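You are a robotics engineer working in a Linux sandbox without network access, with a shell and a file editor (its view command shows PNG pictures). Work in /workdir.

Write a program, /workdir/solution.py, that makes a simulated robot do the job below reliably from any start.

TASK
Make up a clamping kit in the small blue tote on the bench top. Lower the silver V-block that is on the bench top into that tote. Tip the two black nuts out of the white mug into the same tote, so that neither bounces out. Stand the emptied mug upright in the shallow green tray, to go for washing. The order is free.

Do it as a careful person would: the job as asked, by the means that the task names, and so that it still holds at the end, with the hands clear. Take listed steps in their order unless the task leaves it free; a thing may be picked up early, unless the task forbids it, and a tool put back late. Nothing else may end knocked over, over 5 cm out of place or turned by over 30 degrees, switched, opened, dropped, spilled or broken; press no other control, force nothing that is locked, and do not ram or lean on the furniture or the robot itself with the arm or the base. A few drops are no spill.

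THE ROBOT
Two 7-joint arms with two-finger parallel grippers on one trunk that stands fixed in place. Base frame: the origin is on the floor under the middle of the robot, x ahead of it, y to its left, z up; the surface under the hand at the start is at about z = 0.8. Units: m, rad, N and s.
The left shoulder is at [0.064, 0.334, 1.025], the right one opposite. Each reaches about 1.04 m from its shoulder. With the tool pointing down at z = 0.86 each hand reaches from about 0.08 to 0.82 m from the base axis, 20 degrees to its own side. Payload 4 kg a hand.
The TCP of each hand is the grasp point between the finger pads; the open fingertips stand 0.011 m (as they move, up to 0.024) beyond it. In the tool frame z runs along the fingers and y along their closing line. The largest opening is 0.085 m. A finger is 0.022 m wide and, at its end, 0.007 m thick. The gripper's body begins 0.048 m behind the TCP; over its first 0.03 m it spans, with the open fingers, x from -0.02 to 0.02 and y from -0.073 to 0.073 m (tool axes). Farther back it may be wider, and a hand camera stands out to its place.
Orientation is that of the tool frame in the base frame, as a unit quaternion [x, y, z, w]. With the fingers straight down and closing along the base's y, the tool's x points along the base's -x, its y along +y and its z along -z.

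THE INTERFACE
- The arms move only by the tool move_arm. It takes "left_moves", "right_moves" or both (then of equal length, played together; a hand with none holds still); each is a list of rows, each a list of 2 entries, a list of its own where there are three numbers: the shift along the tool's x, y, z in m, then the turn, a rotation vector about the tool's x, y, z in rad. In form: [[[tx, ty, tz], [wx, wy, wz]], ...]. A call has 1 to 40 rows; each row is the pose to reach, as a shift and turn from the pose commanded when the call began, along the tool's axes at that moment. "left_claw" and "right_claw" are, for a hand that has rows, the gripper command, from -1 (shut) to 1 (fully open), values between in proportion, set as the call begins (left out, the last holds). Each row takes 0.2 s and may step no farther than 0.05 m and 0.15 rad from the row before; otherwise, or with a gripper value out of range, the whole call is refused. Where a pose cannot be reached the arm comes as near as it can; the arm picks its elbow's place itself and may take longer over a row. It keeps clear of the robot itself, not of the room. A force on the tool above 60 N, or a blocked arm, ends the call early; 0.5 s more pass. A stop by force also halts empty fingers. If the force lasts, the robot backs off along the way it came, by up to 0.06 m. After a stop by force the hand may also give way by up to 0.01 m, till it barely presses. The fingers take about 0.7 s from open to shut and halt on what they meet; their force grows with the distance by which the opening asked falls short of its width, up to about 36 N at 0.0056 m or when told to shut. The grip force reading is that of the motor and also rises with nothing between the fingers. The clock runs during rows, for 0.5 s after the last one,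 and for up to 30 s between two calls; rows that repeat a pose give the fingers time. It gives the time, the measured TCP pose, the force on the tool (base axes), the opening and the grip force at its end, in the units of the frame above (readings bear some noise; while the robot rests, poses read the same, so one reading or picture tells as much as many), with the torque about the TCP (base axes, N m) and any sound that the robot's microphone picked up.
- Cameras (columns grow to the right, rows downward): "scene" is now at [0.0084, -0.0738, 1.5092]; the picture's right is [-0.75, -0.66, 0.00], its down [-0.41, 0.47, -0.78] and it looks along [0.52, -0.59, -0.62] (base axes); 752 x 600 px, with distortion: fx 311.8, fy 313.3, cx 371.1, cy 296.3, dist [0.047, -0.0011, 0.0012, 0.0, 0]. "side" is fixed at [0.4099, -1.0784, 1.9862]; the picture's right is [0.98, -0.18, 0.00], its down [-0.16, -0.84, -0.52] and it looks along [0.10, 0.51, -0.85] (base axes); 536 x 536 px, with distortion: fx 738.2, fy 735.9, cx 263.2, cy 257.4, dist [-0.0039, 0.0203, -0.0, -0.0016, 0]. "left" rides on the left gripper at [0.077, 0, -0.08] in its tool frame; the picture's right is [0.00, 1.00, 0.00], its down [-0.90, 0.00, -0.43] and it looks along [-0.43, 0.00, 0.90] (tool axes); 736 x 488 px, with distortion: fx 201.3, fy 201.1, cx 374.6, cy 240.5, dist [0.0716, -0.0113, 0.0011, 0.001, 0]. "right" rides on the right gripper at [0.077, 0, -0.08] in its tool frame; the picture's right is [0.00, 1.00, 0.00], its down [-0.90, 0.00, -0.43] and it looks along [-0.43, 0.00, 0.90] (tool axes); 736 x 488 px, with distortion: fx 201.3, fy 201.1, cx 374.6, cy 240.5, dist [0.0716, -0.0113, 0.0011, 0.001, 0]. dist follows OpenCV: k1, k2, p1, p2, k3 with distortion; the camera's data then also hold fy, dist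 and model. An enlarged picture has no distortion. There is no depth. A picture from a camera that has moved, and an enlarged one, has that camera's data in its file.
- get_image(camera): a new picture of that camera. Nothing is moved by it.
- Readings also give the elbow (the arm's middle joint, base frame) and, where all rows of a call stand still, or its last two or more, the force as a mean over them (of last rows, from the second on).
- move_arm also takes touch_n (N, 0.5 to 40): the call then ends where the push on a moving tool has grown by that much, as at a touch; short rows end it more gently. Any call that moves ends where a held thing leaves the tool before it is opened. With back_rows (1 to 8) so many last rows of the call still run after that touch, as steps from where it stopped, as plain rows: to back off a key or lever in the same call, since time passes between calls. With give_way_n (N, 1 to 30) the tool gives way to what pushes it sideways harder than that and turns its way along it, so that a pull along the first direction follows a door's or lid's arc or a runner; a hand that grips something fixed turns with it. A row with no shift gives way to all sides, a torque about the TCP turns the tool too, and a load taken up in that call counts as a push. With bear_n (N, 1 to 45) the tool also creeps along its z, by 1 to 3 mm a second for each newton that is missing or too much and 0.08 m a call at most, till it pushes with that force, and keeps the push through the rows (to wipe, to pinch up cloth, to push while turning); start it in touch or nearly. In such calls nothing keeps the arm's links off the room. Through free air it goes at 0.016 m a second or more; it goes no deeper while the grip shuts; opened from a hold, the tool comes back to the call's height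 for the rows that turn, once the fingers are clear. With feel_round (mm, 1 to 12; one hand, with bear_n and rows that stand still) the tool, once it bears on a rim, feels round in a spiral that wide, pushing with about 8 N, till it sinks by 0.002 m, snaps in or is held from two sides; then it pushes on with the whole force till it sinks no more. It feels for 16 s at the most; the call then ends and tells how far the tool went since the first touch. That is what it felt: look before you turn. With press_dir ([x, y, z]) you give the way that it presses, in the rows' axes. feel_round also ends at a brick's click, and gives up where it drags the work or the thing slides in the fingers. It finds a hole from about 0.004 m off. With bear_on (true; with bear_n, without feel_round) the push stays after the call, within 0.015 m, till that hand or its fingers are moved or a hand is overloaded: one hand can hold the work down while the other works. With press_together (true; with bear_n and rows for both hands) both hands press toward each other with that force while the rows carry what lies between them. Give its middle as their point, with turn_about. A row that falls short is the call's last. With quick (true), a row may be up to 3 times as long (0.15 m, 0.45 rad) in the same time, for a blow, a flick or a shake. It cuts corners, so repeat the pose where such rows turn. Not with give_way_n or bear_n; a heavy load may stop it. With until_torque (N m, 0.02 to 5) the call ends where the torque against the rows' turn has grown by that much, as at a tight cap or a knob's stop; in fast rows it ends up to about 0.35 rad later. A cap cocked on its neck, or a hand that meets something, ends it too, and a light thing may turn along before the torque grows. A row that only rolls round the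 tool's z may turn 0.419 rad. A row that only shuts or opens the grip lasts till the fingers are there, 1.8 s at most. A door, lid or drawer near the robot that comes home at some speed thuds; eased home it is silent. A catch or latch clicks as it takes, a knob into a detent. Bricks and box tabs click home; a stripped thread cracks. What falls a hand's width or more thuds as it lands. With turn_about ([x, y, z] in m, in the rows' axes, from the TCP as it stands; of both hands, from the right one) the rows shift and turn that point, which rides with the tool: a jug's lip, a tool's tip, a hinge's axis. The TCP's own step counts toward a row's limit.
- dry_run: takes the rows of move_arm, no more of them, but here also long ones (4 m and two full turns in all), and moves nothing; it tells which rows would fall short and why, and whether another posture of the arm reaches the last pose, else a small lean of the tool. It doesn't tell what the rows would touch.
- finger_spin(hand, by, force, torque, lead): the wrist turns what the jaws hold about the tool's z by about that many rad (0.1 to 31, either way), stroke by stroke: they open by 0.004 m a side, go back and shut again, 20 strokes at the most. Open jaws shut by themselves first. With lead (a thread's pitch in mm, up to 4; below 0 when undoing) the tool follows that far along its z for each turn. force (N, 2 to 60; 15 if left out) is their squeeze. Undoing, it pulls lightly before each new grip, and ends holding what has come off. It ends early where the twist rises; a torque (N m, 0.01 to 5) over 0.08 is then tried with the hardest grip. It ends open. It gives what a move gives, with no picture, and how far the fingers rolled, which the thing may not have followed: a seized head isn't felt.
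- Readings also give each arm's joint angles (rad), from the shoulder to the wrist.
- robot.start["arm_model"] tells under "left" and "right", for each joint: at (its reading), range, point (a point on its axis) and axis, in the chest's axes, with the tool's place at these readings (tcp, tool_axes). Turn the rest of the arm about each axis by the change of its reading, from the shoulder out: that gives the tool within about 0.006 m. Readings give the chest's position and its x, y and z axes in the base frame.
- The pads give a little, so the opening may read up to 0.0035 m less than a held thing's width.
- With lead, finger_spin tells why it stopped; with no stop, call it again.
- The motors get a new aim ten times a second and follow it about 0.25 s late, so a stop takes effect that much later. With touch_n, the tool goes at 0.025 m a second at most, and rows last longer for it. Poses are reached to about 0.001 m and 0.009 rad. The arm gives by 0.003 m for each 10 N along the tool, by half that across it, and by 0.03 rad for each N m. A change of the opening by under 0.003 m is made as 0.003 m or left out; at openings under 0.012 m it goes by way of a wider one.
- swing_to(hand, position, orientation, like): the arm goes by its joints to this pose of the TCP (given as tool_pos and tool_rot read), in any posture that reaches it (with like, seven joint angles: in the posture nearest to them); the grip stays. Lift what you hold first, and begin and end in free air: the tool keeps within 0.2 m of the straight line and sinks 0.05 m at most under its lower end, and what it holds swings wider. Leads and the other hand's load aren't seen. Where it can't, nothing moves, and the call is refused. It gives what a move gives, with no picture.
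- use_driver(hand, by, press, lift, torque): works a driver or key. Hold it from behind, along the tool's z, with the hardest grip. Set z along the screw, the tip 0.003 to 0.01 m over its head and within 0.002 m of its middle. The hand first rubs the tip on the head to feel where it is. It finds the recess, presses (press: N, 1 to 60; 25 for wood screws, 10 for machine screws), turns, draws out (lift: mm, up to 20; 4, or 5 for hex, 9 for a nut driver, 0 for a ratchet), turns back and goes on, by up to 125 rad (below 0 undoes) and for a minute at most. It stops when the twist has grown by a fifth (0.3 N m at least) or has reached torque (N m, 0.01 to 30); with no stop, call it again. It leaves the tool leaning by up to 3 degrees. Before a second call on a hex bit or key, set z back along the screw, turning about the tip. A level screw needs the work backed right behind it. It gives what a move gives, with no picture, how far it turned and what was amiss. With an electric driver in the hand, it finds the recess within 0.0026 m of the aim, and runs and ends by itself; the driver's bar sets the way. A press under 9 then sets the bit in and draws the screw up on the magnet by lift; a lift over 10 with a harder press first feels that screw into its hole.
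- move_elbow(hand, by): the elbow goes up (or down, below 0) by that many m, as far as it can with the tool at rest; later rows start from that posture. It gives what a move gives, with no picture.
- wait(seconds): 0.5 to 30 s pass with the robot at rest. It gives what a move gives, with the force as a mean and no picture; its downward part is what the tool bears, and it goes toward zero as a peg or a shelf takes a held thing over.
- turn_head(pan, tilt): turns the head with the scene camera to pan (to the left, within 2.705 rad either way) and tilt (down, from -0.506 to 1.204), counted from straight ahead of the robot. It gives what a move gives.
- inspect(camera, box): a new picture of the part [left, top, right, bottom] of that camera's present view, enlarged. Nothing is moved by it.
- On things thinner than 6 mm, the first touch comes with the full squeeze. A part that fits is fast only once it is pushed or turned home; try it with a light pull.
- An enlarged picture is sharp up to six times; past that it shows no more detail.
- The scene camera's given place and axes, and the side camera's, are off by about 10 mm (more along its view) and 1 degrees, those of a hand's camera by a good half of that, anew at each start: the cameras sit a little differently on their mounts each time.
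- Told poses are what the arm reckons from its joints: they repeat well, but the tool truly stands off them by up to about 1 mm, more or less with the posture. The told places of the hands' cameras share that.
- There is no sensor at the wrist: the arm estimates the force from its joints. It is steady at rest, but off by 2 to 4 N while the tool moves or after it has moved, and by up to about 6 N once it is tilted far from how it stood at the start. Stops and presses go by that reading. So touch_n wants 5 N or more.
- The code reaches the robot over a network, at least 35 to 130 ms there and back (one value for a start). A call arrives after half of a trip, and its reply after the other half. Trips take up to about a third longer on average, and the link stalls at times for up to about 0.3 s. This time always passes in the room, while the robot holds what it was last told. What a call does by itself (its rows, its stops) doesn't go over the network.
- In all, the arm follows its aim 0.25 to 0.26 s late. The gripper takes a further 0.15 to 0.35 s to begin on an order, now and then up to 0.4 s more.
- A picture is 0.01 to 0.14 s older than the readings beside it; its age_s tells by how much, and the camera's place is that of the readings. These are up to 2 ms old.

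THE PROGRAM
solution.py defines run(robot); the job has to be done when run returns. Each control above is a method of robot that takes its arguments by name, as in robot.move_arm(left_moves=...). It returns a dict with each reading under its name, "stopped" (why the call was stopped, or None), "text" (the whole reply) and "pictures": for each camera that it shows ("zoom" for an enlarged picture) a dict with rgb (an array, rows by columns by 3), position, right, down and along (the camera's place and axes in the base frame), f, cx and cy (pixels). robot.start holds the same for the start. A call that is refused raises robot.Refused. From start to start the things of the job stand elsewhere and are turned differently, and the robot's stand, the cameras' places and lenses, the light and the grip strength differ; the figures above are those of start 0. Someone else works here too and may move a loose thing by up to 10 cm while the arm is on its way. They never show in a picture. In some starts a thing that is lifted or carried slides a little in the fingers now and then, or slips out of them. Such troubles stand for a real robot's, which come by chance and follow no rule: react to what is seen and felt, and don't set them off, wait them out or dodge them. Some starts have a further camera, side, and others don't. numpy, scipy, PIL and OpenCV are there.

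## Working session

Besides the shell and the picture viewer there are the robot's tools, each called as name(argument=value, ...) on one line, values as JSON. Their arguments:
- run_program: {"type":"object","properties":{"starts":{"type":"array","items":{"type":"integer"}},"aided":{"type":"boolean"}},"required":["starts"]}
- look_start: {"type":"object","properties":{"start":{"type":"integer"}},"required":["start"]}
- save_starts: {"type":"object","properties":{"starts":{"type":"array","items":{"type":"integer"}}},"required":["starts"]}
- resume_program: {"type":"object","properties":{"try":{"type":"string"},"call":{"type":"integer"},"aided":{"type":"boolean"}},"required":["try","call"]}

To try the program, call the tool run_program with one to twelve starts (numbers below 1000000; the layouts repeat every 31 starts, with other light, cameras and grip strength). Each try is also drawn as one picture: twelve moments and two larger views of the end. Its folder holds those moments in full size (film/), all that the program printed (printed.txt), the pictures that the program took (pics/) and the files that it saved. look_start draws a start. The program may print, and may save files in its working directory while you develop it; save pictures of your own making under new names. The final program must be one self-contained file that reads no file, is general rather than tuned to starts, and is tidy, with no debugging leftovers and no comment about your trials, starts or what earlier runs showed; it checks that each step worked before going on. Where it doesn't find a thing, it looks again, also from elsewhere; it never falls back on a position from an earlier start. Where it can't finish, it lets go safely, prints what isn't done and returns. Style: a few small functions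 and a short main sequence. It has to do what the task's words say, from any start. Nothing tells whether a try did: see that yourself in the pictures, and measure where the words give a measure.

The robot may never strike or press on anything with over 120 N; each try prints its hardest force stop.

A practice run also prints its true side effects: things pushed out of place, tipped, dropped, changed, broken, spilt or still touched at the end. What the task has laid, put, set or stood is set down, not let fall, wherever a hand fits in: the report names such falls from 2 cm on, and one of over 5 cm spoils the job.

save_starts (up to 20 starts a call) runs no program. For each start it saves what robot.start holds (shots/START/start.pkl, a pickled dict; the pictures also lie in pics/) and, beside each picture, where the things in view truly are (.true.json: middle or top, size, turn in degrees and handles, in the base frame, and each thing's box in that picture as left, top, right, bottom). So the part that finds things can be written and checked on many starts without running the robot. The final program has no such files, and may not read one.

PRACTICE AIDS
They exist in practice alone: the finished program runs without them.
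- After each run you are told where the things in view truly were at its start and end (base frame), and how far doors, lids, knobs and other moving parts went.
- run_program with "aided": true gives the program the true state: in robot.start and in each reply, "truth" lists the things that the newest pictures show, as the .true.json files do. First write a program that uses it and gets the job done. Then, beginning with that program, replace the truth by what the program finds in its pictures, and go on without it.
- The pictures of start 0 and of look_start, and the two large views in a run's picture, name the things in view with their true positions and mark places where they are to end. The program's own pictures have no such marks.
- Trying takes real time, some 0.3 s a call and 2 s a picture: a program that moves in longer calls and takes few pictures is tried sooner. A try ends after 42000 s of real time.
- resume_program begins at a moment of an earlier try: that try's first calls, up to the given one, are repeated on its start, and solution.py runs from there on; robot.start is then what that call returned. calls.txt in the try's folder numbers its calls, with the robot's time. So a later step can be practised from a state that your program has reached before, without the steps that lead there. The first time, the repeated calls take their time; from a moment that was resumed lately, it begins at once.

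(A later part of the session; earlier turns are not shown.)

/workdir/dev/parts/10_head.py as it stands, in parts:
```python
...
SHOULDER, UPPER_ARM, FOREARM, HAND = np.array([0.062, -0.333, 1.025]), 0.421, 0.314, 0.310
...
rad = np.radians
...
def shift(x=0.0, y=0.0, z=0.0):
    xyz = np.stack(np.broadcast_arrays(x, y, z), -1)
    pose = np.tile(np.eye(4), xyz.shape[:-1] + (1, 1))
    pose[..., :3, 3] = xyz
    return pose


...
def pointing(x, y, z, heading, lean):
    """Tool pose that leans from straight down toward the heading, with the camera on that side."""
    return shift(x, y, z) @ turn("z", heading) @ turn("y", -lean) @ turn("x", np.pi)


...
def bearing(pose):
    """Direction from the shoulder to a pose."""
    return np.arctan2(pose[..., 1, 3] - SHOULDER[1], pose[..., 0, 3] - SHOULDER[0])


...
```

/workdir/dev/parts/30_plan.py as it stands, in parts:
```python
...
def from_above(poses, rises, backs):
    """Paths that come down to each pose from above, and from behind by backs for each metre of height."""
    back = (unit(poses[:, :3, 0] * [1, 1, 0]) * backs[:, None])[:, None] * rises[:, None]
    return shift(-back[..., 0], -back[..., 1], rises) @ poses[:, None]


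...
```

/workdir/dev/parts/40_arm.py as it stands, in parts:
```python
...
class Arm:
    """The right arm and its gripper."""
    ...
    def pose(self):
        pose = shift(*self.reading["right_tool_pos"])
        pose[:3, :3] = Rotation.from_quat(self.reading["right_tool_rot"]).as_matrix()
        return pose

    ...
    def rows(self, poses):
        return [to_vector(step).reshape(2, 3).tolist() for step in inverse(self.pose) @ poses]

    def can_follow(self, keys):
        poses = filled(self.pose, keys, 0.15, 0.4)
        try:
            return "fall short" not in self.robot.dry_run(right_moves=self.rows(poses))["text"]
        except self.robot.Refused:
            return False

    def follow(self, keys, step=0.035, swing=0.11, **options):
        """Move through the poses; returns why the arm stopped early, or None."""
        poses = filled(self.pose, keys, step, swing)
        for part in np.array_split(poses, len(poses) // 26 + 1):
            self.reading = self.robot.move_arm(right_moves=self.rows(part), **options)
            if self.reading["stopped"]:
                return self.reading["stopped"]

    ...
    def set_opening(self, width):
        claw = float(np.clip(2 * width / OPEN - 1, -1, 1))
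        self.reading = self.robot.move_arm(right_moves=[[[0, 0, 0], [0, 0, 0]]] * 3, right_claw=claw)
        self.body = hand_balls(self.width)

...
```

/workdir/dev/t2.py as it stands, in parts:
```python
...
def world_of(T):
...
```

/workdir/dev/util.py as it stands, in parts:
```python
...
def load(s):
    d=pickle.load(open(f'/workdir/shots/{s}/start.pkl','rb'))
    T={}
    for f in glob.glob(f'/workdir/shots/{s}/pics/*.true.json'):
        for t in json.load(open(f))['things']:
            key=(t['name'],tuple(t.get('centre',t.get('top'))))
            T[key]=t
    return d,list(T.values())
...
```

run_program(starts=[1,2,3,5,6,7,8,9,10,11], aided=true)

```text
start 1: the program ran to its end; ended at 113 s after 70 calls; force stops 0; side effects: none; picture: runs/009_start1/film.png
truly, at the start (base frame, m): vee block middle [0.823, -0.5, 0.82], turned -100.0 degrees; small parts tote middle [0.574, -0.66, 0.85], turned 22.0 degrees; mug middle [0.554, -0.438, 0.847], turned -90.0 degrees; tee nut middle [0.554, -0.436, 0.816], turned -90.0 degrees; flange nut middle [0.554, -0.404, 0.815], turned -90.0 degrees; finished parts tote top [0.76, -0.199, 0.805], turned -139.0 degrees; die block middle [0.455, -0.091, 0.81], turned -89.0 degrees; die block middle [0.454, -0.001, 0.81], turned -93.0 degrees; die block middle [0.534, -0.09, 0.81], turned -88.0 degrees; die block middle [0.534, -0.002, 0.81], turned -88.0 degrees; die block middle [0.455, -0.179, 0.81], turned -90.0 degrees; die block middle [0.535, -0.179, 0.81], turned -89.0 degrees; die block middle [0.456, -0.272, 0.81], turned -91.0 degrees; die block middle [0.534, -0.271, 0.81], turned -86.0 degrees
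truly, at the end (base frame, m): vee block middle [0.596, -0.66, 0.825], turned -125.0 degrees; small parts tote middle [0.573, -0.66, 0.85], turned 22.0 degrees; mug middle [0.786, -0.192, 0.852], turned 8.0 degrees; tee nut middle [0.578, -0.712, 0.819], turned -62.0 degrees; flange nut middle [0.48, -0.652, 0.817], turned -120.0 degrees; finished parts tote top [0.76, -0.199, 0.805], turned -139.0 degrees; grey rag middle [0.363, -0.853, 0.807], its own corners [[0.399, -0.802, 0.801], [0.423, -0.88, 0.809], [0.381, -0.958, 0.801], [0.287, -0.815, 0.761]], 62% lying open; die block middle [0.534, -0.271, 0.81], turned -86.0 degrees; die block middle [0.456, -0.272, 0.81], turned -91.0 degrees
truly, parts that move: grinding room bench first drawer slides from 0 (shut) to 372 (open) mm: 0 at the start, 0 to 0 on the way, 0 at the end; grinding room bench second drawer slides from 0 (shut) to 372 (open) mm: 0 at the start, 0 to 0 on the way, 0 at the end

start 2: the program ran to its end; ended at 119 s after 70 calls; force stops 0; side effects: none; picture: runs/009_start2/film.png
truly, at the start (base frame, m): vee block middle [0.841, -0.632, 0.82], turned -166.0 degrees; small parts tote middle [0.475, -0.476, 0.85], turned 82.0 degrees; mug middle [0.621, -0.438, 0.847], turned -90.0 degrees; flange nut middle [0.621, -0.404, 0.815], turned -90.0 degrees; finished parts tote top [0.789, -0.271, 0.805], turned -84.0 degrees; die block middle [0.521, -0.091, 0.81], turned -89.0 degrees; die block middle [0.521, -0.001, 0.81], turned -93.0 degrees; die block middle [0.521, -0.179, 0.81], turned -90.0 degrees; die block middle [0.601, -0.09, 0.81], turned -88.0 degrees; die block middle [0.601, -0.002, 0.81], turned -88.0 degrees
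truly, at the end (base frame, m): vee block middle [0.477, -0.499, 0.825], turned 140.0 degrees; small parts tote middle [0.475, -0.474, 0.85], turned 82.0 degrees; mug middle [0.808, -0.263, 0.852], turned 35.0 degrees; tee nut middle [0.516, -0.422, 0.814], turned -53.0 degrees; flange nut middle [0.465, -0.449, 0.813], turned -64.0 degrees; finished parts tote top [0.789, -0.271, 0.805], turned -84.0 degrees; die block middle [0.522, -0.272, 0.81], turned -91.0 degrees; die block middle [0.601, -0.271, 0.81], turned -86.0 degrees; die block middle [0.521, -0.179, 0.81], turned -90.0 degrees; die block middle [0.601, -0.179, 0.81], turned -89.0 degrees; grinding room bench first drawer middle [0.496, -0.287, 0.671], slid to 0.0 (shut 0.0, open 0.372); die block middle [0.521, -0.091, 0.81], turned -89.0 degrees
truly, parts that move: grinding room bench first drawer slides from 0 (shut) to 372 (open) mm: 0 at the start, 0 to 0 on the way, 0 at the end

start 3: the program ran to its end; ended at 120 s after 70 calls; force stops 0; side effects: none; picture: runs/009_start3/film.png
truly, at the start (base frame, m): vee block middle [0.864, -0.626, 0.82], turned 151.0 degrees; small parts tote middle [0.535, -0.74, 0.85], turned -84.0 degrees; mug middle [0.48, -0.438, 0.847], turned -90.0 degrees; tee nut middle [0.48, -0.436, 0.816], turned -90.0 degrees; flange nut middle [0.48, -0.404, 0.815], turned -90.0 degrees; finished parts tote top [0.644, -0.074, 0.805], turned 92.0 degrees; die block middle [0.459, -0.002, 0.81], turned -88.0 degrees; die block middle [0.379, -0.001, 0.81], turned -93.0 degrees; die block middle [0.381, -0.272, 0.81], turned -91.0 degrees; die block middle [0.46, -0.09, 0.81], turned -88.0 degrees; die block middle [0.46, -0.271,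 0.81], turned -86.0 degrees; die block middle [0.38, -0.091, 0.81], turned -88.0 degrees; finished parts tote middle [0.644, -0.074, 0.84], turned 92.0 degrees; die block middle [0.46, -0.179, 0.81], turned -89.0 degrees; die block middle [0.38, -0.179, 0.81], turned -90.0 degrees
truly, at the end (base frame, m): vee block middle [0.549, -0.768, 0.825], turned 149.0 degrees; small parts tote middle [0.536, -0.739, 0.85], turned -85.0 degrees; mug middle [0.665, -0.058, 0.852], turned 44.0 degrees; tee nut middle [0.476, -0.672, 0.814], turned -85.0 degrees; flange nut middle [0.534, -0.66, 0.813], turned -154.0 degrees; finished parts tote top [0.644, -0.074, 0.805], turned 92.0 degrees; grey rag middle [0.363, -0.853, 0.807], its own corners [[0.399, -0.802, 0.801], [0.423, -0.88, 0.809], [0.381, -0.958, 0.801], [0.287, -0.815, 0.761]], 62% lying open
truly, parts that move: grinding room bench first drawer slides from 0 (shut) to 372 (open) mm: 0 at the start, 0 to 0 on the way, 0 at the end; grinding room bench second drawer slides from 0 (shut) to 372 (open) mm: 0 at the start, 0 to 0 on the way, 0 at the end

start 5: the program ran to its end; ended at 135 s after 84 calls; force stops 0; side effects: none; picture: runs/009_start5/film.png
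truly, at the start (base frame, m): vee block middle [0.687, -0.405, 0.82], turned 62.0 degrees; small parts tote middle [0.559, -0.796, 0.85], turned -57.0 degrees; mug middle [0.46, -0.397, 0.847], turned -90.0 degrees; tee nut middle [0.46, -0.395, 0.816], turned -90.0 degrees; flange nut middle [0.46, -0.363, 0.815], turned -90.0 degrees; finished parts tote top [0.7, -0.168, 0.805], turned 120.0 degrees; die block middle [0.36, -0.05, 0.81], turned -88.0 degrees; die block middle [0.36, 0.04, 0.81], turned -93.0 degrees; die block middle [0.44, -0.049, 0.81], turned -88.0 degrees; die block middle [0.44, 0.039, 0.81], turned -88.0 degrees; die block middle [0.36, -0.139, 0.81], turned -90.0 degrees
truly, at the end (base frame, m): vee block middle [0.55, -0.785, 0.825], turned 90.0 degrees; small parts tote middle [0.559, -0.796, 0.85], turned -57.0 degrees; mug middle [0.721, -0.184, 0.852], turned -58.0 degrees; tee nut middle [0.554, -0.741, 0.819], turned 81.0 degrees; flange nut middle [0.519, -0.727, 0.813], turned 93.0 degrees; finished parts tote top [0.7, -0.168, 0.805], turned 120.0 degrees; grey rag middle [0.313, -0.853, 0.807], its own corners [[0.349, -0.802, 0.801], [0.373, -0.88, 0.809], [0.331, -0.958, 0.801], [0.237, -0.815, 0.761]], 62% lying open; grinding wheel middle [0.61, -1.1, 0.84], turned -10.0 degrees; grinding wheel middle [0.61, -1.1, 0.824], turned -50.0 degrees; grinding wheel middle [0.61, -1.1, 0.808], turned -90.0 degrees
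truly, parts that move: grinding room bench first drawer slides from 0 (shut) to 372 (open) mm: 0 at the start, 0 to 0 on the way, 0 at the end; grinding room bench second drawer slides from 0 (shut) to 372 (open) mm: 0 at the start, 0 to 0 on the way, 0 at the end

start 6: the program ran to its end; ended at 81 s after 49 calls; force stops 0; side effects: mug1 tipped; mug1 is still touched; picture: runs/009_start6/film.png
truly, at the start (base frame, m): vee block middle [0.747, -0.521, 0.82], turned -124.0 degrees; small parts tote middle [0.405, -0.634, 0.85], turned 42.0 degrees; mug middle [0.571, -0.438, 0.847], turned -90.0 degrees; tee nut middle [0.571, -0.436, 0.816], turned -90.0 degrees; finished parts tote top [0.791, -0.224, 0.805], turned -69.0 degrees; die block middle [0.472, -0.091, 0.81], turned -89.0 degrees; die block middle [0.471, -0.001, 0.81], turned -93.0 degrees; die block middle [0.472, -0.179, 0.81], turned -90.0 degrees; die block middle [0.551, -0.09, 0.81], turned -88.0 degrees; die block middle [0.551, -0.002, 0.81], turned -88.0 degrees; die block middle [0.552, -0.179, 0.81], turned -89.0 degrees; die block middle [0.473, -0.272, 0.81], turned -91.0 degrees; die block middle [0.552, -0.271, 0.81], turned -86.0 degrees
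truly, at the end (base frame, m): vee block middle [0.421, -0.631, 0.825], turned -111.0 degrees; small parts tote middle [0.405, -0.634, 0.85], turned 42.0 degrees; mug middle [0.458, -0.575, 0.978], turned -119.0 degrees; tee nut middle [0.471, -0.554, 0.959], turned -120.0 degrees; flange nut middle [0.478, -0.537, 0.979], turned -119.0 degrees; finished parts tote top [0.791, -0.224, 0.805], turned -69.0 degrees; grey rag middle [0.363, -0.853, 0.807], its own corners [[0.399, -0.802, 0.801], [0.423, -0.88, 0.809], [0.381, -0.958, 0.801], [0.287, -0.815, 0.761]], 62% lying open; die block middle [0.473, -0.272, 0.81], turned -91.0 degrees; die block middle [0.552, -0.271, 0.81], turned -86.0 degrees; die block middle [0.472, -0.179, 0.81], turned -90.0 degrees; grinding room bench first drawer middle [0.496, -0.287, 0.671], slid to 0.0 (shut 0.0, open 0.372)
truly, parts that move: grinding room bench first drawer slides from 0 (shut) to 372 (open) mm: 0 at the start, 0 to 0 on the way, 0 at the end; grinding room bench second drawer slides from 0 (shut) to 372 (open) mm: 0 at the start, 0 to 0 on the way, 0 at the end

start 7: the program ran to its end; ended at 116 s after 70 calls; force stops 0; side effects: none; picture: runs/009_start7/film.png
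truly, at the start (base frame, m): vee block middle [0.77, -0.574, 0.82], turned -115.0 degrees; small parts tote middle [0.749, -0.725, 0.85], turned -17.0 degrees; mug middle [0.551, -0.438, 0.847], turned -90.0 degrees; tee nut middle [0.551, -0.436, 0.816], turned -90.0 degrees; flange nut middle [0.551, -0.404, 0.815], turned -90.0 degrees; finished parts tote top [0.74, -0.146, 0.805], turned 148.0 degrees; die block middle [0.452, -0.091, 0.81], turned -89.0 degrees; die block middle [0.451, -0.001, 0.81], turned -93.0 degrees; die block middle [0.531, -0.09, 0.81], turned -88.0 degrees; die block middle [0.531, -0.002, 0.81], turned -88.0 degrees; die block middle [0.452, -0.179, 0.81], turned -90.0 degrees; die block middle [0.532, -0.179, 0.81], turned -89.0 degrees; die block middle [0.453, -0.272, 0.81], turned -91.0 degrees; die block middle [0.531, -0.271, 0.81], turned -86.0 degrees
truly, at the end (base frame, m): vee block middle [0.763, -0.736, 0.825], turned -164.0 degrees; small parts tote middle [0.749, -0.725, 0.85], turned -17.0 degrees; mug middle [0.765, -0.145, 0.852], turned -21.0 degrees; tee nut middle [0.68, -0.751, 0.814], turned 7.0 degrees; flange nut middle [0.667, -0.718, 0.817], turned 53.0 degrees; finished parts tote top [0.74, -0.146, 0.805], turned 148.0 degrees; grey rag middle [0.363, -0.853, 0.807], its own corners [[0.399, -0.802, 0.801], [0.423, -0.88, 0.809], [0.381, -0.958, 0.801], [0.287, -0.815, 0.761]], 62% lying open
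truly, parts that move: grinding room bench first drawer slides from 0 (shut) to 372 (open) mm: 0 at the start, 0 to 0 on the way, 0 at the end; grinding room bench second drawer slides from 0 (shut) to 372 (open) mm: 0 at the start, 0 to 0 on the way, 0 at the end

start 8: the program ran to its end; ended at 138 s after 89 calls; force stops 0; side effects: none; picture: runs/009_start8/film.png
truly, at the start (base frame, m): vee block middle [0.69, -0.704, 0.82], turned -33.0 degrees; small parts tote middle [0.34, -0.743, 0.85], turned -7.0 degrees; mug middle [0.422, -0.488, 0.847], turned -90.0 degrees; tee nut middle [0.422, -0.486, 0.816], turned -90.0 degrees; flange nut middle [0.422, -0.454, 0.815], turned -90.0 degrees; finished parts tote top [0.632, -0.256, 0.805], turned -95.0 degrees; die block middle [0.402, -0.052, 0.81], turned -88.0 degrees; die block middle [0.322, -0.051, 0.81], turned -93.0 degrees; die block middle [0.402, -0.14, 0.81], turned -88.0 degrees; die block middle [0.323, -0.141, 0.81], turned -88.0 degrees; die block middle [0.403, -0.229, 0.81], turned -89.0 degrees; die block middle [0.323, -0.229, 0.81], turned -90.0 degrees
truly, at the end (base frame, m): vee block middle [0.352, -0.745, 0.825], turned -67.0 degrees; small parts tote middle [0.34, -0.743, 0.85], turned -7.0 degrees; mug middle [0.65, -0.278, 0.852], turned -60.0 degrees; tee nut middle [0.257, -0.744, 0.814], turned 174.0 degrees; flange nut middle [0.307, -0.771, 0.813], turned 152.0 degrees; finished parts tote top [0.632, -0.256, 0.805], turned -95.0 degrees; grey rag middle [0.313, -0.903, 0.807], its own corners [[0.349, -0.852, 0.801], [0.373, -0.93, 0.809], [0.331, -1.008, 0.801], [0.237, -0.865, 0.761]], 62% lying open; die block middle [0.324,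 -0.322, 0.81], turned -91.0 degrees
truly, parts that move: grinding room bench first drawer slides from 0 (shut) to 372 (open) mm: 0 at the start, 0 to 0 on the way, 0 at the end; grinding room bench second drawer slides from 0 (shut) to 372 (open) mm: 0 at the start, 0 to 0 on the way, 0 at the end

start 9: the program ran to its end; ended at 42 s after 23 calls; force stops 0; side effects: vee block is still touched; picture: runs/009_start9/film.png
truly, at the start (base frame, m): vee block middle [0.861, -0.688, 0.82], turned 77.0 degrees; small parts tote middle [0.387, -0.588, 0.85], turned 31.0 degrees; mug middle [0.51, -0.396, 0.847], turned -90.0 degrees; tee nut middle [0.51, -0.394, 0.816], turned -90.0 degrees; flange nut middle [0.51, -0.362, 0.815], turned -90.0 degrees; finished parts tote top [0.747, -0.433, 0.805], turned 180.0 degrees; die block middle [0.49, -0.048, 0.81], turned -88.0 degrees; die block middle [0.41, -0.049, 0.81], turned -89.0 degrees; die block middle [0.49, -0.136, 0.81], turned -89.0 degrees; die block middle [0.41, -0.137, 0.81], turned -90.0 degrees; die block middle [0.49, 0.04, 0.81], turned -88.0 degrees; die block middle [0.41, 0.041, 0.81], turned -93.0 degrees; die block middle [0.49, -0.229, 0.81], turned -86.0 degrees; die block middle [0.411, -0.23, 0.81], turned -91.0 degrees
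truly, at the end (base frame, m): vee block middle [0.82, -0.672, 0.826], turned 77.0 degrees; small parts tote middle [0.387, -0.588, 0.85], turned 31.0 degrees; mug middle [0.51, -0.396, 0.847], turned -90.0 degrees; tee nut middle [0.51, -0.394, 0.816], turned -90.0 degrees; flange nut middle [0.51, -0.362, 0.815], turned -90.0 degrees; finished parts tote top [0.747, -0.433, 0.805], turned 180.0 degrees; finished parts tote middle [0.747, -0.433, 0.84], turned 180.0 degrees
truly, parts that move: grinding room bench first drawer slides from 0 (shut) to 372 (open) mm: 0 at the start, 0 to 0 on the way, 0 at the end

start 10: the program ran to its end; ended at 132 s after 83 calls; force stops 0; side effects: none; picture: runs/009_start10/film.png
truly, at the start (base frame, m): vee block middle [0.456, -0.614, 0.82], turned 64.0 degrees; small parts tote middle [0.517, -0.832, 0.85], turned -141.0 degrees; mug middle [0.46, -0.446, 0.847], turned -90.0 degrees; tee nut middle [0.46, -0.444, 0.816], turned -90.0 degrees; flange nut middle [0.46, -0.412, 0.815], turned -90.0 degrees; finished parts tote top [0.657, -0.059, 0.805], turned -180.0 degrees; die block middle [0.361, -0.28, 0.81], turned -91.0 degrees; die block middle [0.44, -0.28, 0.81], turned -86.0 degrees; die block middle [0.36, -0.009, 0.81], turned -93.0 degrees; die block middle [0.44, -0.01, 0.81], turned -88.0 degrees; die block middle [0.36, -0.099, 0.81], turned -89.0 degrees; die block middle [0.44, -0.098, 0.81], turned -88.0 degrees; die block middle [0.36, -0.188, 0.81], turned -90.0 degrees; die block middle [0.44, -0.187, 0.81], turned -89.0 degrees
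truly, at the end (base frame, m): vee block middle [0.5, -0.822, 0.825], turned 41.0 degrees; small parts tote middle [0.518, -0.832, 0.85], turned -141.0 degrees; mug middle [0.677, -0.042, 0.852], turned 24.0 degrees; tee nut middle [0.555, -0.836, 0.814], turned 11.0 degrees; flange nut middle [0.602, -0.808, 0.813], turned 59.0 degrees; finished parts tote top [0.657, -0.059, 0.805], turned -180.0 degrees; grey rag middle [0.313, -0.903, 0.807], its own corners [[0.349, -0.852, 0.801], [0.373, -0.93, 0.809], [0.331, -1.008, 0.801], [0.237, -0.865, 0.761]], 62% lying open; grinding wheel middle [0.61, -1.15, 0.84], turned -10.0 degrees; grinding wheel middle [0.61, -1.15, 0.824], turned -50.0 degrees
truly, parts that move: grinding room bench first drawer slides from 0 (shut) to 372 (open) mm: 0 at the start, 0 to 0 on the way, 0 at the end; grinding room bench second drawer slides from 0 (shut) to 372 (open) mm: 0 at the start, 0 to 0 on the way, 0 at the end

start 11: the program ran to its end; ended at 115 s after 69 calls; force stops 0; side effects: none; picture: runs/009_start11/film.png
truly, at the start (base frame, m): vee block middle [0.753, -0.737, 0.82], turned 74.0 degrees; small parts tote middle [0.577, -0.725, 0.85], turned -122.0 degrees; mug middle [0.46, -0.441, 0.847], turned -90.0 degrees; flange nut middle [0.46, -0.407, 0.815], turned -90.0 degrees; finished parts tote top [0.67, -0.127, 0.805], turned -81.0 degrees; die block middle [0.44, -0.093, 0.81], turned -88.0 degrees; die block middle [0.44, -0.004, 0.81], turned -88.0 degrees; die block middle [0.36, -0.093, 0.81], turned -88.0 degrees; die block middle [0.36, -0.004, 0.81], turned -93.0 degrees; die block middle [0.44, -0.181, 0.81], turned -89.0 degrees; die block middle [0.36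, -0.182, 0.81], turned -90.0 degrees; finished parts tote middle [0.67, -0.127, 0.84], turned -81.0 degrees; die block middle [0.44, -0.274, 0.81], turned -86.0 degrees; die block middle [0.361, -0.274, 0.81], turned -91.0 degrees
truly, at the end (base frame, m): vee block middle [0.591, -0.747, 0.825], turned 56.0 degrees; small parts tote middle [0.577, -0.725, 0.85], turned -122.0 degrees; mug middle [0.688, -0.108, 0.852], turned 50.0 degrees; tee nut middle [0.608, -0.651, 0.821], turned -75.0 degrees; flange nut middle [0.624, -0.72, 0.817], turned 71.0 degrees; finished parts tote top [0.67, -0.127, 0.805], turned -81.0 degrees; grey rag middle [0.313, -0.903, 0.807], its own corners [[0.349, -0.852, 0.801], [0.373, -0.93, 0.809], [0.331, -1.008, 0.801], [0.237, -0.865, 0.761]], 62% lying open
truly, parts that move: grinding room bench first drawer slides from 0 (shut) to 372 (open) mm: 0 at the start, 0 to 0 on the way, 0 at the end; grinding room bench second drawer slides from 0 (shut) to 372 (open) mm: 0 at the start, 0 to 0 on the way, 0 at the end
```

```bash
cd /workdir/runs; for s in 1 2 3 5 6 7 8 9 10 11; do echo "== $s"; grep -E "RETRY|TROUBLE|~~|held|grip \[|dz|heard|Trace|Error|retry|trouble" 009_start$s/out.txt | sed -E 's/ t [0-9.]+ w.*ez/ ez/' | cut -c1-150 | tr '\n' ';' | sed 's/  */ /g;s/held //g;s/vee block/B/g'; echo; done
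```

```text
== 1
 heldblock B [-2. -0. 12.] 0; overtote B [-1. -0. 12.] 7; dz -0.0001; grip [-9. 10. 30.]; heldmug mug [-9. 9. 31.] 0; ready mug [-7. 9. 32.] 76;tilt 114 ez 1.34 None ['heard: thud']; poured mug [-6. 8. 31.] 4; seetray mug [-6. 10. 32.] 4; overtray mug [-6. 9. 32.] 4; dz 0.0014;
== 2
 heldblock B [-2. 0. 10.] 0; overtote B [-4. 0. 14.] 17; dz 0.0003; grip [-5. -5. 32.]; heldmug mug [-11. -4. 35.] 1; ready mug [-0. -5. 39.] 67;tilt 122 ez 1.13 None ['heard: thud']; poured mug [ 2. -5. 40.] 16; seetray mug [ 2. -5. 40.] 16; overtray mug [-0. -5. 40.] 14; dz 0.0123;
== 3
 heldblock B [-1. 1. 14.] 1; overtote B [-1. 0. 14.] 16; dz -0.0002; grip [-9. 9. 31.]; heldmug mug [-9. 7. 32.] 0; ready mug [-9. 8. 32.] 80; poured mug [-9. 8. 32.] 0; seetray mug [-8. 7. 32.] 0; overtray mug [-8. 8. 31.] 0; dz -0.0002;
== 5
 heldblock B [-1. 0. 12.] 0; overtote B [-1. 1. 12.] 0; dz -0.0003; grip [-9. 8. 30.];RETRY the arm stopped: stopped in row 7 (right hand): the thing left the tool; the commanded pose is now the measured one;retry ez 1.42 stopped in row 7 (right hand): the thing left the tool; the comma []; ~~ slipped mug (array([ 0.46 , -0.397, 0.847]), -90.0, 'premug') -> [ 0.461 -0.391 0.847] -84.0 0; grip [-8. 7. 31.]; heldmug mug [-7. 6. 31.] 0; ready mug [-1. 7. 33.] 73; poured mug [-6. 6. 33.] 6; seetray mug [-13. 7. 34.] 3; overtray mug [-12. 7. 35.] 3; dz 0.0081;
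== 6
 heldblock B [-0. 0. 13.] 0; overtote B [-1. 1. 13.] 0; dz -0.0001; grip [-8. 10. 29.]; heldmug mug [-8. 10. 30.] 0; ready mug [-9. 10. 29.] 50;Traceback (most recent call last):; ~~~^^^^^^^^^^^; retry(arm,world,do_mug,'mug'); ~~~~~^^^^^^^^^^^^^^^^^^^^^^^^; File "solution.py", line 514, in retry; ~~~~^^^^^^^^^^^; ~~~~~~^^^^^^^^^^^^^^^^^^^^^^^^^^^; ~~~~~~~~~~~~~~~~~~~^^^^^^^^^^^^^^^^^^^^^^^^^^^^^^^^^^^^^^^^; ~~~~~~~~~~~~^^;
== 7
 heldblock B [-1. 0. 11.] 0; overtote B [-1. -1. 14.] 13; dz 0.0080; grip [-8. 11. 30.]; heldmug mug [-9. 7. 32.] 2; ready mug [-9. 8. 32.] 81; poured mug [-8. 6. 32.] 2; seetray mug [-8. 8. 32.] 1; overtray mug [-9. 8. 32.] 1; dz 0.0012;
== 8
 heldblock B [-1. 0. 12.] 0;RETRY the arm stopped: stopped in row 4 (right hand): the thing left the tool; the commanded pose is now the measured one;retry ez 1.34 stopped in row 4 (right hand): the thing left the tool; the comma ['heard: thud']; heldblock B [-0. 0. 11.] 1; overtote B [-0. -0. 11.] 0; dz 0.0000; grip [-8. -1. 32.]; heldmug mug [-8. -1. 32.] 0; ready mug [-8. 0. 37.] 76; poured mug [-8. 0. 36.] 4; seetray mug [-8. 0. 36.] 3; overtray mug [-9. -0. 37.] 4; dz 0.0057;
== 9
RETRY the arm stopped: stopped in row 10 (right hand): the arm was blocked; the commanded pose is now the measured one;retry ez 1.18 stopped in row 10 (right hand): the arm was blocked; the commanded pos [];TROUBLE the arm stopped: stopped in row 10 (right hand): the arm was blocked; the commanded pose is now the measured one;trouble ez 1.18 stopped in row 10 (right hand): the arm was blocked; the commanded pos [];
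== 10
 heldblock B [-1. 0. 13.] 0; overtote B [-2. 0. 13.] 0; dz -0.0002; grip [-8. 6. 31.];RETRY the arm stopped: stopped in row 7 (right hand): the thing left the tool; the commanded pose is now the measured one;retry ez 1.42 stopped in row 7 (right hand): the thing left the tool; the comma []; ~~ refind mug (array([ 0.459, -0.444, 0.849]), -82.0, 'slipped') -> [ 0.463 -0.443 0.847] -78.0 0; grip [-7. 3. 32.]; heldmug mug [-7. 4. 31.] 0; ready mug [-7. 2. 34.] 78;tilt 114 ez 1.22 None ['heard: thud']; poured mug [-7. 2. 35.] 1; seetray mug [-7. 1. 35.] 2; overtray mug [-6. 1. 35.] 2; dz 0.0032;
== 11
 heldblock B [-9. 1. 9.] 0; overtote B [-8. 0. 9.] 3; dz -0.0001; grip [-8. 7. 31.]; heldmug mug [-8. 8. 31.] 0; ready mug [-7. 6. 33.] 76; poured mug [-6. 9. 32.] 4; seetray mug [-5. 8. 33.] 4; overtray mug [-6. 8. 31.] 4; dz 0.0004;
```

```bash
cd /workdir/runs; tail -22 009_start6/out.txt | cut -c1-200; cat 009_start9/out.txt | cut -c1-200; grep -A4 RETRY 009_start8/out.txt | cut -c1-400;  grep -A5 RETRY 009_start10/out.txt | cut -c1-500; sed -n '/premug/,$p;/at mug/,$p' 009_start2/out.txt | cut -c1-150
```

```text
         ~~~^^^^^^^^^^^
  File "solution.py", line 529, in job
    retry(arm,world,do_mug,'mug')
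    ~~~~~^^^^^^^^^^^^^^^^^^^^^^^^
  File "solution.py", line 514, in retry
    try: return step(arm,world)
                ~~~~^^^^^^^^^^^
  File "solution.py", line 556, in do_mug
    arm.go([p],step=0.012,swing=0.05);note(arm,'tilt %d'%np.degrees(TILTS[k+1]))
    ~~~~~~^^^^^^^^^^^^^^^^^^^^^^^^^^^
  File "solution.py", line 410, in go
    stopped = self.follow(keys, **options)
  File "solution.py", line 405, in follow
    self.reading = self.robot.move_arm(right_moves=self.rows(part), **options)
                   ~~~~~~~~~~~~~~~~~~~^^^^^^^^^^^^^^^^^^^^^^^^^^^^^^^^^^^^^^^^
           ~~~~~~~~~~~~^^
Refused: row 1 steps farther than a row can; nothing moved

at block t 36.2 w 0.0661 ff 0.0 F [0.5, -1.4, -0.4] q [-0.5  1.2 -0.   0.6 -0.2  0.8  0.3] ez 1.16 None []
gripped t 38.6 w 0.0502 ff 40.6 F [1.0, -1.0, 1.5] q [-0.5  1.2 -0.   0.6 -0.2  0.8  0.3] ez 1.16 None []
RETRY the arm stopped: stopped in row 10 (right hand): the arm was blocked; the commanded pose is now the measured one
retry t 41.7 w 0.0502 ff 40.2 F [1.7, -2.4, -6.5] q [-0.5  1.2 -0.   0.6 -0.2  0.9  0.3] ez 1.18 stopped in row 10 (right hand): the arm was blocked; the commanded pos []
TROUBLE the arm stopped: stopped in row 10 (right hand): the arm was blocked; the commanded pose is now the measured one
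trouble t 41.7 w 0.0502 ff 40.2 F [1.7, -2.4, -6.5] q [-0.5  1.2 -0.   0.6 -0.2  0.9  0.3] ez 1.18 stopped in row 10 (right hand): the arm was blocked; the commanded pos []
RETRY the arm stopped: stopped in row 4 (right hand): the held thing left the tool; the commanded pose is now the measured one
retry t 40.8 w 0.0 ff 32.2 F [-0.3, 1.3, 0.5] q [-0.6  0.7  0.2  1.1 -0.1  1.2 -0.1] ez 1.34 stopped in row 4 (right hand): the held thing left the tool; the comma ['heard: thud']
     [{'name': 'vee block', 'centre': [0.603, -0.727, 0.82], 'size': [0.05, 0.044, 0.04], 'yaw': -20.0, 'tilt': 0, 'foot_top_z': [0.8, 0.84]}, {'name': 'tee nut', 'centre': [0.422, -0.486, 0.816], 'size': [0.028, 0.025, 0.018], 'yaw': -90.0, 'tilt': 0, 'foot_top_z': [0.807, 0.825]}, {'name': 'flange nut', 'centre': [0.422, -0.454, 0.815], 'size': [0.027, 0.027, 0.016], 'yaw': -90.0, 'tilt': 0, 'fo
     [{'name': 'vee block', 'centre': [0.603, -0.727, 0.82], 'size': [0.05, 0.044, 0.04], 'yaw': -20.0, 'tilt': 0, 'foot_top_z': [0.8, 0.84]}, {'name': 'tee nut', 'centre': [0.422, -0.486, 0.816], 'size': [0.028, 0.025, 0.018], 'yaw': -90.0, 'tilt': 0, 'foot_top_z': [0.807, 0.825]}, {'name': 'flange nut', 'centre': [0.422, -0.454, 0.815], 'size': [0.027, 0.027, 0.016], 'yaw': -90.0, 'tilt': 0, 'fo
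at block t 57.5 w 0.066 ff 0.0 F [0.4, 0.2, 0.6] q [-0.5  1.1  0.3  0.8 -0.3  1.3  0.4] ez 1.22 None []
RETRY the arm stopped: stopped in row 7 (right hand): the held thing left the tool; the commanded pose is now the measured one
retry t 66.9 w 0.0644 ff 2.2 F [1.3, 2.5, -0.4] q [ 0.6  0.4  0.2  2.2  1.1  1.1 -2.4] ez 1.42 stopped in row 7 (right hand): the held thing left the tool; the comma []
     [{'name': 'mug', 'centre': [0.459, -0.444, 0.849], 'size': [0.116, 0.078, 0.095], 'yaw': -82.0, 'tilt': 3, 'foot_top_z': [0.799, 0.899], 'handles': [[0.466, -0.497, 0.856]]}, {'name': 'tee nut', 'centre': [0.448, -0.433, 0.817], 'size': [0.028, 0.025, 0.018], 'yaw': -91.0, 'tilt': 3, 'foot_top_z': [0.807, 0.827]}, {'name': 'flange nut', 'centre': [0.453, -0.406, 0.817], 'size': [0.027, 0.027, 0.016], 'yaw': -80.0, 'tilt': 3, 'foot_top_z': [0.808, 0.826]}]
   ~~ refind mug (array([ 0.459, -0.444,  0.849]), -82.0, 'slipped') -> [ 0.463 -0.443  0.847] -78.0 0
     [{'name': 'mug', 'centre': [0.463, -0.443, 0.847], 'size': [0.116, 0.078, 0.095], 'yaw': -78.0, 'tilt': 0, 'foot_top_z': [0.8, 0.895], 'handles': [[0.474, -0.495, 0.855]]}, {'name': 'tee nut', 'centre': [0.449, -0.434, 0.816], 'size': [0.028, 0.025, 0.018], 'yaw': -87.0, 'tilt': 0, 'foot_top_z': [0.807, 0.825]}, {'name': 'flange nut', 'centre': [0.452, -0.406, 0.815], 'size': [0.027, 0.027, 0.016], 'yaw': -76.0, 'tilt': 0, 'foot_top_z': [0.807, 0.823]}]
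at mug t 80.8 w 0.0851 ff 0.1 F [0.5, 2.3, 0.6] q [ 1.   0.8  0.7  2.3  1.2  0.5 -2.7] ez 1.32 None []
at mug t 65.2 w 0.0851 ff 0.0 F [1.6, 2.2, 2.4] q [ 0.7  1.3  1.2  1.1 -0.2  1.4 -1.7] ez 1.14 None []
gripped t 66.8 w 0.0792 ff 27.7 F [0.5, 0.5, 1.5] q [ 0.7  1.3  1.2  1.1 -0.2  1.4 -1.7] ez 1.14 None []
    grip [-5. -5. 32.]
lifted t 68.8 w 0.0792 ff 27.6 F [-0.5, 1.2, -2.6] q [ 0.6  1.1  1.2  1.  -0.1  1.6 -1.6] ez 1.20 None []
    held heldmug mug [-11.  -4.  35.] 1
ready t 80.8 w 0.0792 ff 28.0 F [0.9, -0.8, -2.4] q [0.8 0.5 1.2 1.9 0.1 0.8 1.5] ez 1.39 None []
    held ready mug [-0. -5. 39.] 67
tilt 90 t 82.4 w 0.0792 ff 27.8 F [0.4, 0.5, -1.3] q [0.9 0.7 1.2 2.  0.1 0.7 1.4] ez 1.34 None []
tilt 98 t 83.6 w 0.0792 ff 27.7 F [0.3, 0.4, -2.3] q [1.  0.9 1.3 2.  0.1 0.6 1.3] ez 1.30 None []
tilt 106 t 84.8 w 0.0792 ff 27.6 F [-0.9, 0.3, -2.0] q [1.  1.  1.3 2.  0.1 0.6 1.2] ez 1.23 None []
tilt 114 t 86.0 w 0.0792 ff 27.5 F [0.3, -1.1, -4.2] q [1.1 1.2 1.3 1.9 0.1 0.7 1.2] ez 1.19 None []
tilt 122 t 87.3 w 0.0792 ff 27.9 F [1.2, -1.4, -1.9] q [1.1 1.3 1.3 1.9 0.1 0.7 1.1] ez 1.13 None ['heard: thud']
tilt 130 t 88.5 w 0.0792 ff 27.8 F [-2.0, -0.2, -0.8] q [1.1 1.4 1.3 1.9 0.1 0.8 1.1] ez 1.08 None []
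back t 99.0 w 0.0792 ff 28.0 F [0.2, -0.7, 0.4] q [ 0.7  1.4  1.8  1.  -0.7  1.7 -1.2] ez 1.10 None []
    held poured mug [ 2. -5. 40.] 16
    held seetray mug [ 2. -5. 40.] 16
    held overtray mug [-0. -5. 40.] 14
low t 110.5 w 0.0792 ff 28.0 F [-0.9, 1.1, -1.8] q [ 0.6  0.9  0.9  1.8 -2.1  0.6  1.7] ez 1.29 None []
touch t 111.8 w 0.0792 ff 27.9 F [0.6, 0.9, -1.5] q [ 0.6  0.9  0.9  1.8 -2.1  0.6  1.7] ez 1.28 stopped in row 4 (right hand): the force on the tool 
  dz 0.0123
DONE [('tee nut', [0.516, -0.422, 0.814]), ('flange nut', [0.465, -0.449, 0.813])]
```

View /workdir/runs/009_start9/film.png

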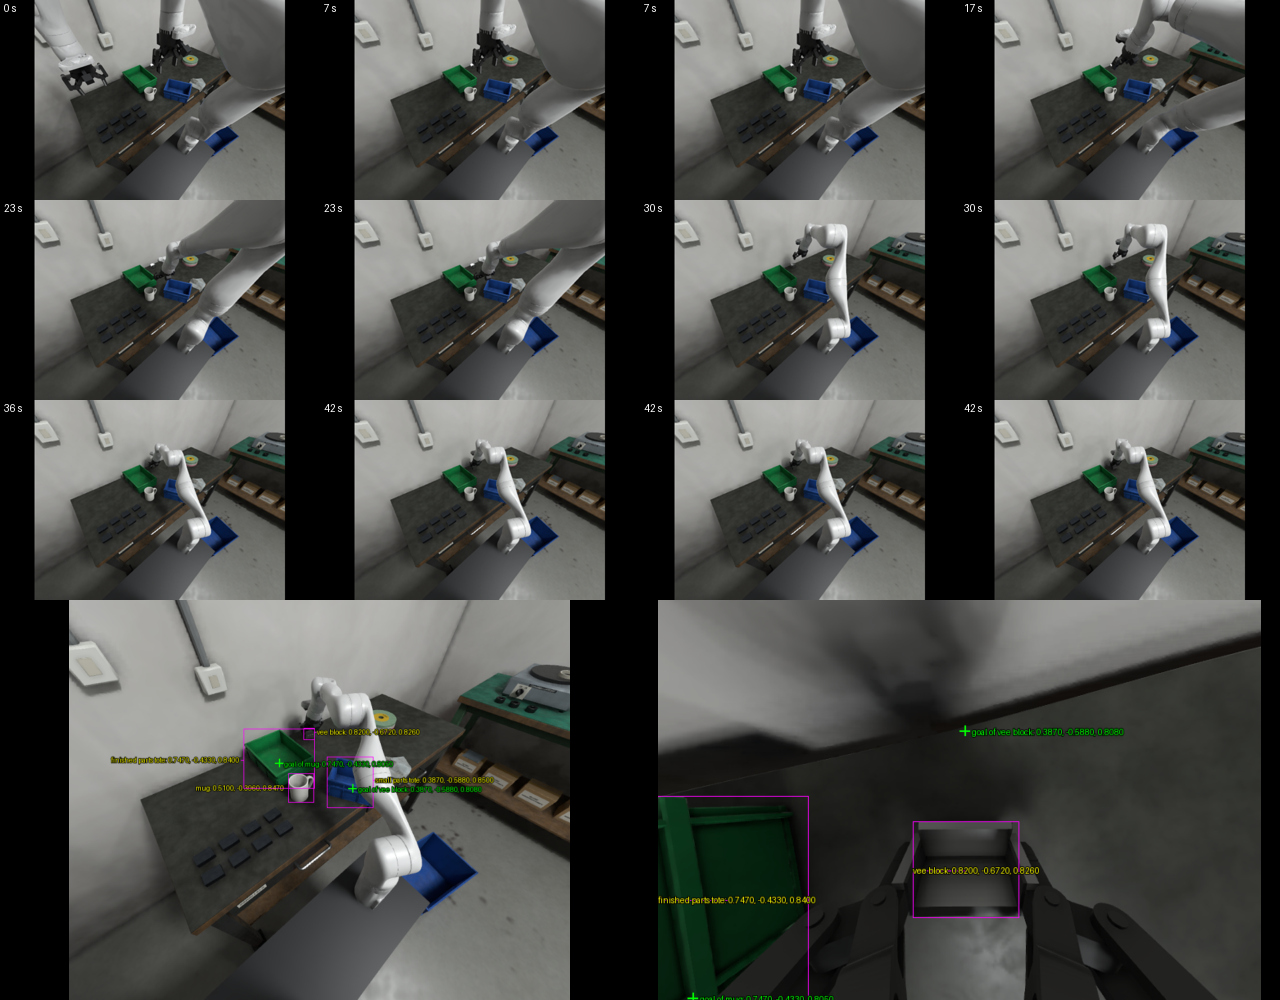

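```bash
cd /workdir/dev; cat > exp_main.py <<'E'

import pickle
def run(robot):
    if 'arm_model' not in robot.start:
        print('no arm model');robot.start['arm_model']=pickle.load(open('/workdir/shots/9/start.pkl','rb'))['arm_model']
    arm=Arm(robot);p0=arm.pose;print(p0[:3,3],np.degrees(np.arccos(-p0[2,2])),arm.reading['right_joint angles'])
    path=from_above(p0[None],np.array([0.02,0.04,0.06,0.09,0.125]),np.array([0.36]))[0]
    print(robot.dry_run(right_moves=arm.rows(path))['text'])
    for p in path:
        arm.follow([p],step=0.02);r=arm.reading
        print((p[:3,3]-arm.pose[:3,3]).round(4),r['right_joint angles'],r['right_ft_force'],r['right_ft_torque'],r['right_elbow'],[l for l in r['text'].split('\n') if not l.startswith(('left','right_','chest','head','clock'))])
E
cat parts/10_head.py parts/30_plan.py parts/40_arm.py exp_main.py > ../solution.py
```

```text
(no output)
```

resume_program(try="009_start9", call=22)

```text
start 9: the program ran to its end; ended at 44 s after 6 calls; force stops 0; side effects: vee block is still touched; picture: runs/010_start9/film.png
truly, at the start (base frame, m): vee block middle [0.861, -0.688, 0.82], turned 77.0 degrees; small parts tote middle [0.387, -0.588, 0.85], turned 31.0 degrees; mug middle [0.51, -0.396, 0.847], turned -90.0 degrees; tee nut middle [0.51, -0.394, 0.816], turned -90.0 degrees; flange nut middle [0.51, -0.362, 0.815], turned -90.0 degrees; finished parts tote top [0.747, -0.433, 0.805], turned 180.0 degrees; die block middle [0.49, -0.048, 0.81], turned -88.0 degrees; die block middle [0.41, -0.049, 0.81], turned -89.0 degrees; die block middle [0.49, -0.136, 0.81], turned -89.0 degrees; die block middle [0.41, -0.137, 0.81], turned -90.0 degrees; die block middle [0.49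, 0.04, 0.81], turned -88.0 degrees; die block middle [0.41, 0.041, 0.81], turned -93.0 degrees; die block middle [0.49, -0.229, 0.81], turned -86.0 degrees; die block middle [0.411, -0.23, 0.81], turned -91.0 degrees
truly, at the end (base frame, m): vee block middle [0.817, -0.677, 0.946], turned 77.0 degrees; small parts tote middle [0.387, -0.588, 0.85], turned 31.0 degrees; mug middle [0.51, -0.396, 0.847], turned -90.0 degrees; tee nut middle [0.51, -0.394, 0.816], turned -90.0 degrees; flange nut middle [0.51, -0.362, 0.815], turned -90.0 degrees; finished parts tote top [0.747, -0.433, 0.805], turned 180.0 degrees; finished parts tote middle [0.747, -0.433, 0.84], turned 180.0 degrees
truly, parts that move: grinding room bench first drawer slides from 0 (shut) to 372 (open) mm: 0 at the start, 0 to 0 on the way, 0 at the end
[ 0.8571 -0.6876  0.8325] 34.33673599841113 [-0.476, 1.239, -0.024, 0.569, -0.168, 0.756, 0.337]
every row is in reach
[ 0.0039 -0.0014  0.0191] [-0.48, 1.213, -0.026, 0.614, -0.166, 0.763, 0.339] [1.5, -0.8, -5.5] [0.3, 0.22, 0.09] [0.4071, -0.5171, 1.1722] ["right joints allow a turn about the tool's z of: [3.665, -2.967]"]
[ 0.0053 -0.0036  0.0313] [-0.482, 1.182, -0.028, 0.654, -0.164, 0.766, 0.337] [0.3, -1.4, -3.6] [0.27, 0.03, 0.18] [0.402, -0.515, 1.1849] ["right joints allow a turn about the tool's z of: [3.665, -2.967]", 'stops so far: 1', 'stopped in row 2 (right hand): the arm was blocked; the commanded pose is now the measured one']
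[ 0.002  -0.0011  0.0178] [-0.485, 1.121, -0.03, 0.689, -0.161, 0.771, 0.337] [2.4, -0.8, -6.4] [0.2, 0.29, 0.04] [0.392, -0.512, 1.208] ["right joints allow a turn about the tool's z of: [3.665, -2.967]", 'stops so far: 1']
[-0.0027  0.0011 -0.0233] [-0.492, 1.019, -0.031, 0.709, -0.161, 0.813, 0.333] [1.4, -0.6, -0.3] [0.16, 0.48, 0.0] [0.3731, -0.5039, 1.2458] ["right joints allow a turn about the tool's z of: [3.665, -2.967]", 'stops so far: 1']
[0.0005 0.0002 0.0028] [-0.497, 0.977, -0.031, 0.754, -0.157, 0.833, 0.333] [-0.6, -1.8, 0.1] [0.42, 0.22, 0.09] [0.3641, -0.5012, 1.2599] ["right joints allow a turn about the tool's z of: [3.665, -2.967]", 'stops so far: 1']
```

```bash
cd /workdir/dev; cat > t7.py <<'E'
from t2 import *
for s in range(31):
    w=world_of(load(s)[1]);print(s,*['%s %.2f'%(k[:2],np.linalg.norm(w[k][:2,3]-SHOULDER[:2])) for k in ('block','tote','tray','mug')],end=' | ' if s%3<2 else '\n')
print()
for s in (1,2,3,5,6,7,8,10,11):
    L=pickle.load(open(f'../runs/009_start{s}/log.pkl','rb'))
    print(s,[(e['tag'],e['pose'][:3,3].round(3)) for e in L if e['tag'] in('preblock','heldblock')][-2:])
E
python3 t7.py; grep -h -E "^(at block|lifted)" ../runs/009_start[123]/out.txt | cut -c1-140
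```

```text
0 bl 0.59 to 0.46 tr 0.74 mu 0.45 | 1 bl 0.78 to 0.61 tr 0.71 mu 0.50 | 2 bl 0.83 to 0.44 tr 0.73 mu 0.57
3 bl 0.85 to 0.62 tr 0.64 mu 0.43 | 4 bl 0.73 to 0.74 tr 0.74 mu 0.49 | 5 bl 0.63 to 0.68 tr 0.66 mu 0.40
6 bl 0.71 to 0.46 tr 0.74 mu 0.52 | 7 bl 0.75 to 0.79 tr 0.70 mu 0.50 | 8 bl 0.73 to 0.50 tr 0.58 mu 0.39
9 bl 0.87 to 0.41 tr 0.69 mu 0.45 | 10 bl 0.48 to 0.68 tr 0.66 mu 0.41 | 11 bl 0.80 to 0.65 tr 0.64 mu 0.41
12 bl 0.62 to 0.68 tr 0.63 mu 0.39 | 13 bl 0.66 to 0.51 tr 0.66 mu 0.39 | 14 bl 0.82 to 0.59 tr 0.71 mu 0.45
15 bl 0.76 to 0.61 tr 0.67 mu 0.43 | 16 bl 0.66 to 0.43 tr 0.59 mu 0.35 | 17 bl 0.73 to 0.50 tr 0.71 mu 0.45
18 bl 0.66 to 0.49 tr 0.63 mu 0.41 | 19 bl 0.78 to 0.61 tr 0.71 mu 0.49 | 20 bl 0.97 to 0.88 tr 0.76 mu 0.70
21 bl 0.66 to 0.51 tr 0.64 mu 0.41 | 22 bl 0.73 to 0.85 tr 0.75 mu 0.57 | 23 bl 0.58 to 0.47 tr 0.53 mu 0.37
24 bl 0.83 to 0.76 tr 0.67 mu 0.45 | 25 bl 0.77 to 0.60 tr 0.70 mu 0.37 | 26 bl 0.78 to 0.71 tr 0.76 mu 0.43
27 bl 0.73 to 0.60 tr 0.76 mu 0.45 | 28 bl 0.72 to 0.62 tr 0.65 mu 0.47 | 29 bl 0.63 to 0.68 tr 0.62 mu 0.40
30 bl 0.92 to 0.87 tr 0.87 mu 0.69 | 
1 [('preblock', array([ 0.792, -0.496,  0.957])), ('heldblock', array([ 0.793, -0.494,  0.958]))]
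2 [('preblock', array([ 0.804, -0.641,  0.957])), ('heldblock', array([ 0.805, -0.64 ,  0.955]))]
3 [('preblock', array([ 0.839, -0.612,  0.957])), ('heldblock', array([ 0.838, -0.612,  0.958]))]
5 [('preblock', array([ 0.687, -0.406,  0.956])), ('heldblock', array([ 0.688, -0.406,  0.957]))]
6 [('preblock', array([ 0.715, -0.5  ,  0.956])), ('heldblock', array([ 0.715, -0.5  ,  0.958]))]
7 [('preblock', array([ 0.767, -0.574,  0.958])), ('heldblock', array([ 0.767, -0.574,  0.957]))]
8 [('preblock', array([ 0.594, -0.724,  0.958])), ('heldblock', array([ 0.594, -0.724,  0.957]))]
10 [('preblock', array([ 0.456, -0.614,  0.956])), ('heldblock', array([ 0.455, -0.615,  0.957]))]
11 [('preblock', array([ 0.719, -0.728,  0.959])), ('heldblock', array([ 0.72 , -0.727,  0.958]))]
at block t 34.6 w 0.0666 ff 0.0 F [-1.8, 0.4, 2.3] q [-0.   1.2  0.7  0.6 -0.7  1.2  0.3] ez 1.17 None []
lifted t 39.6 w 0.0499 ff 33.2 F [0.0, -1.1, -4.4] q [-0.   1.   0.8  0.6 -0.7  1.4  0.3] ez 1.23 None []
lifted t 65.1 w 0.0784 ff 32.1 F [-2.8, 1.9, -4.8] q [ 1.2  0.9  1.5  2.  -0.2  0.4 -1. ] ez 1.28 None []
at block t 37.4 w 0.0661 ff 0.1 F [0.8, 1.6, -0.4] q [-0.4  1.2  0.3  0.6 -0.7  1.   1. ] ez 1.16 None []
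lifted t 41.9 w 0.044 ff 27.9 F [0.4, 2.6, -4.3] q [-0.5  1.1  0.3  0.6 -0.7  1.2  1. ] ez 1.23 None []
lifted t 68.8 w 0.0792 ff 27.6 F [-0.5, 1.2, -2.6] q [ 0.6  1.1  1.2  1.  -0.1  1.6 -1.6] ez 1.20 None []
at block t 36.7 w 0.066 ff 0.0 F [0.5, 0.6, -0.1] q [-0.3  1.2  0.2  0.6 -0.1  0.8 -0.2] ez 1.17 None []
lifted t 41.5 w 0.044 ff 40.5 F [1.9, -0.6, -3.9] q [-0.3  1.   0.2  0.6 -0.1  1.  -0.2] ez 1.24 None []
lifted t 69.7 w 0.0772 ff 40.7 F [1.4, -1.3, -3.0] q [ 0.5  0.4  0.1  2.1  1.2  1.1 -2.4] ez 1.42 None []
```

```bash
cd /workdir/dev; cat > exp_main.py <<'E'

def run(robot):
    arm=Arm(robot);p0=arm.pose
    def rel(dz,n,tag,dx=0):
        aim=shift(dx,0,dz)@arm.pose;z0=arm.pose[2,3]
        arm.reading=robot.move_arm(right_moves=arm.rows([aim]*n));r=arm.reading
        print(tag,'dz %.4f'%(arm.pose[2,3]-z0),r['right_joint angles'],r['right_ft_force'],r['stopped'])
    rel(0.02,1,'up held');rel(0,10,'wait');rel(0,10,'wait')
    arm.set_opening(0.066);rel(0,3,'open');rel(-0.01,3,'down');rel(0.02,1,'up empty');rel(0.02,1,'up empty');rel(0.04,1,'up empty')
    for x,y,z,l in ((.9,-.5,.95,35),(.88,-.75,.95,40),(.86,-.85,.95,45)):
        t=pointing(x,y,z,bearing(shift(x,y,z)),rad(l))
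        if arm.can_follow([t]): arm.follow([t]);print(x,y,(t-arm.pose)[:3,3].round(4));rel(0.02,1,'up far')
E
cat parts/10_head.py parts/30_plan.py parts/40_arm.py exp_main.py > ../solution.py
```

```text
(no output)
```

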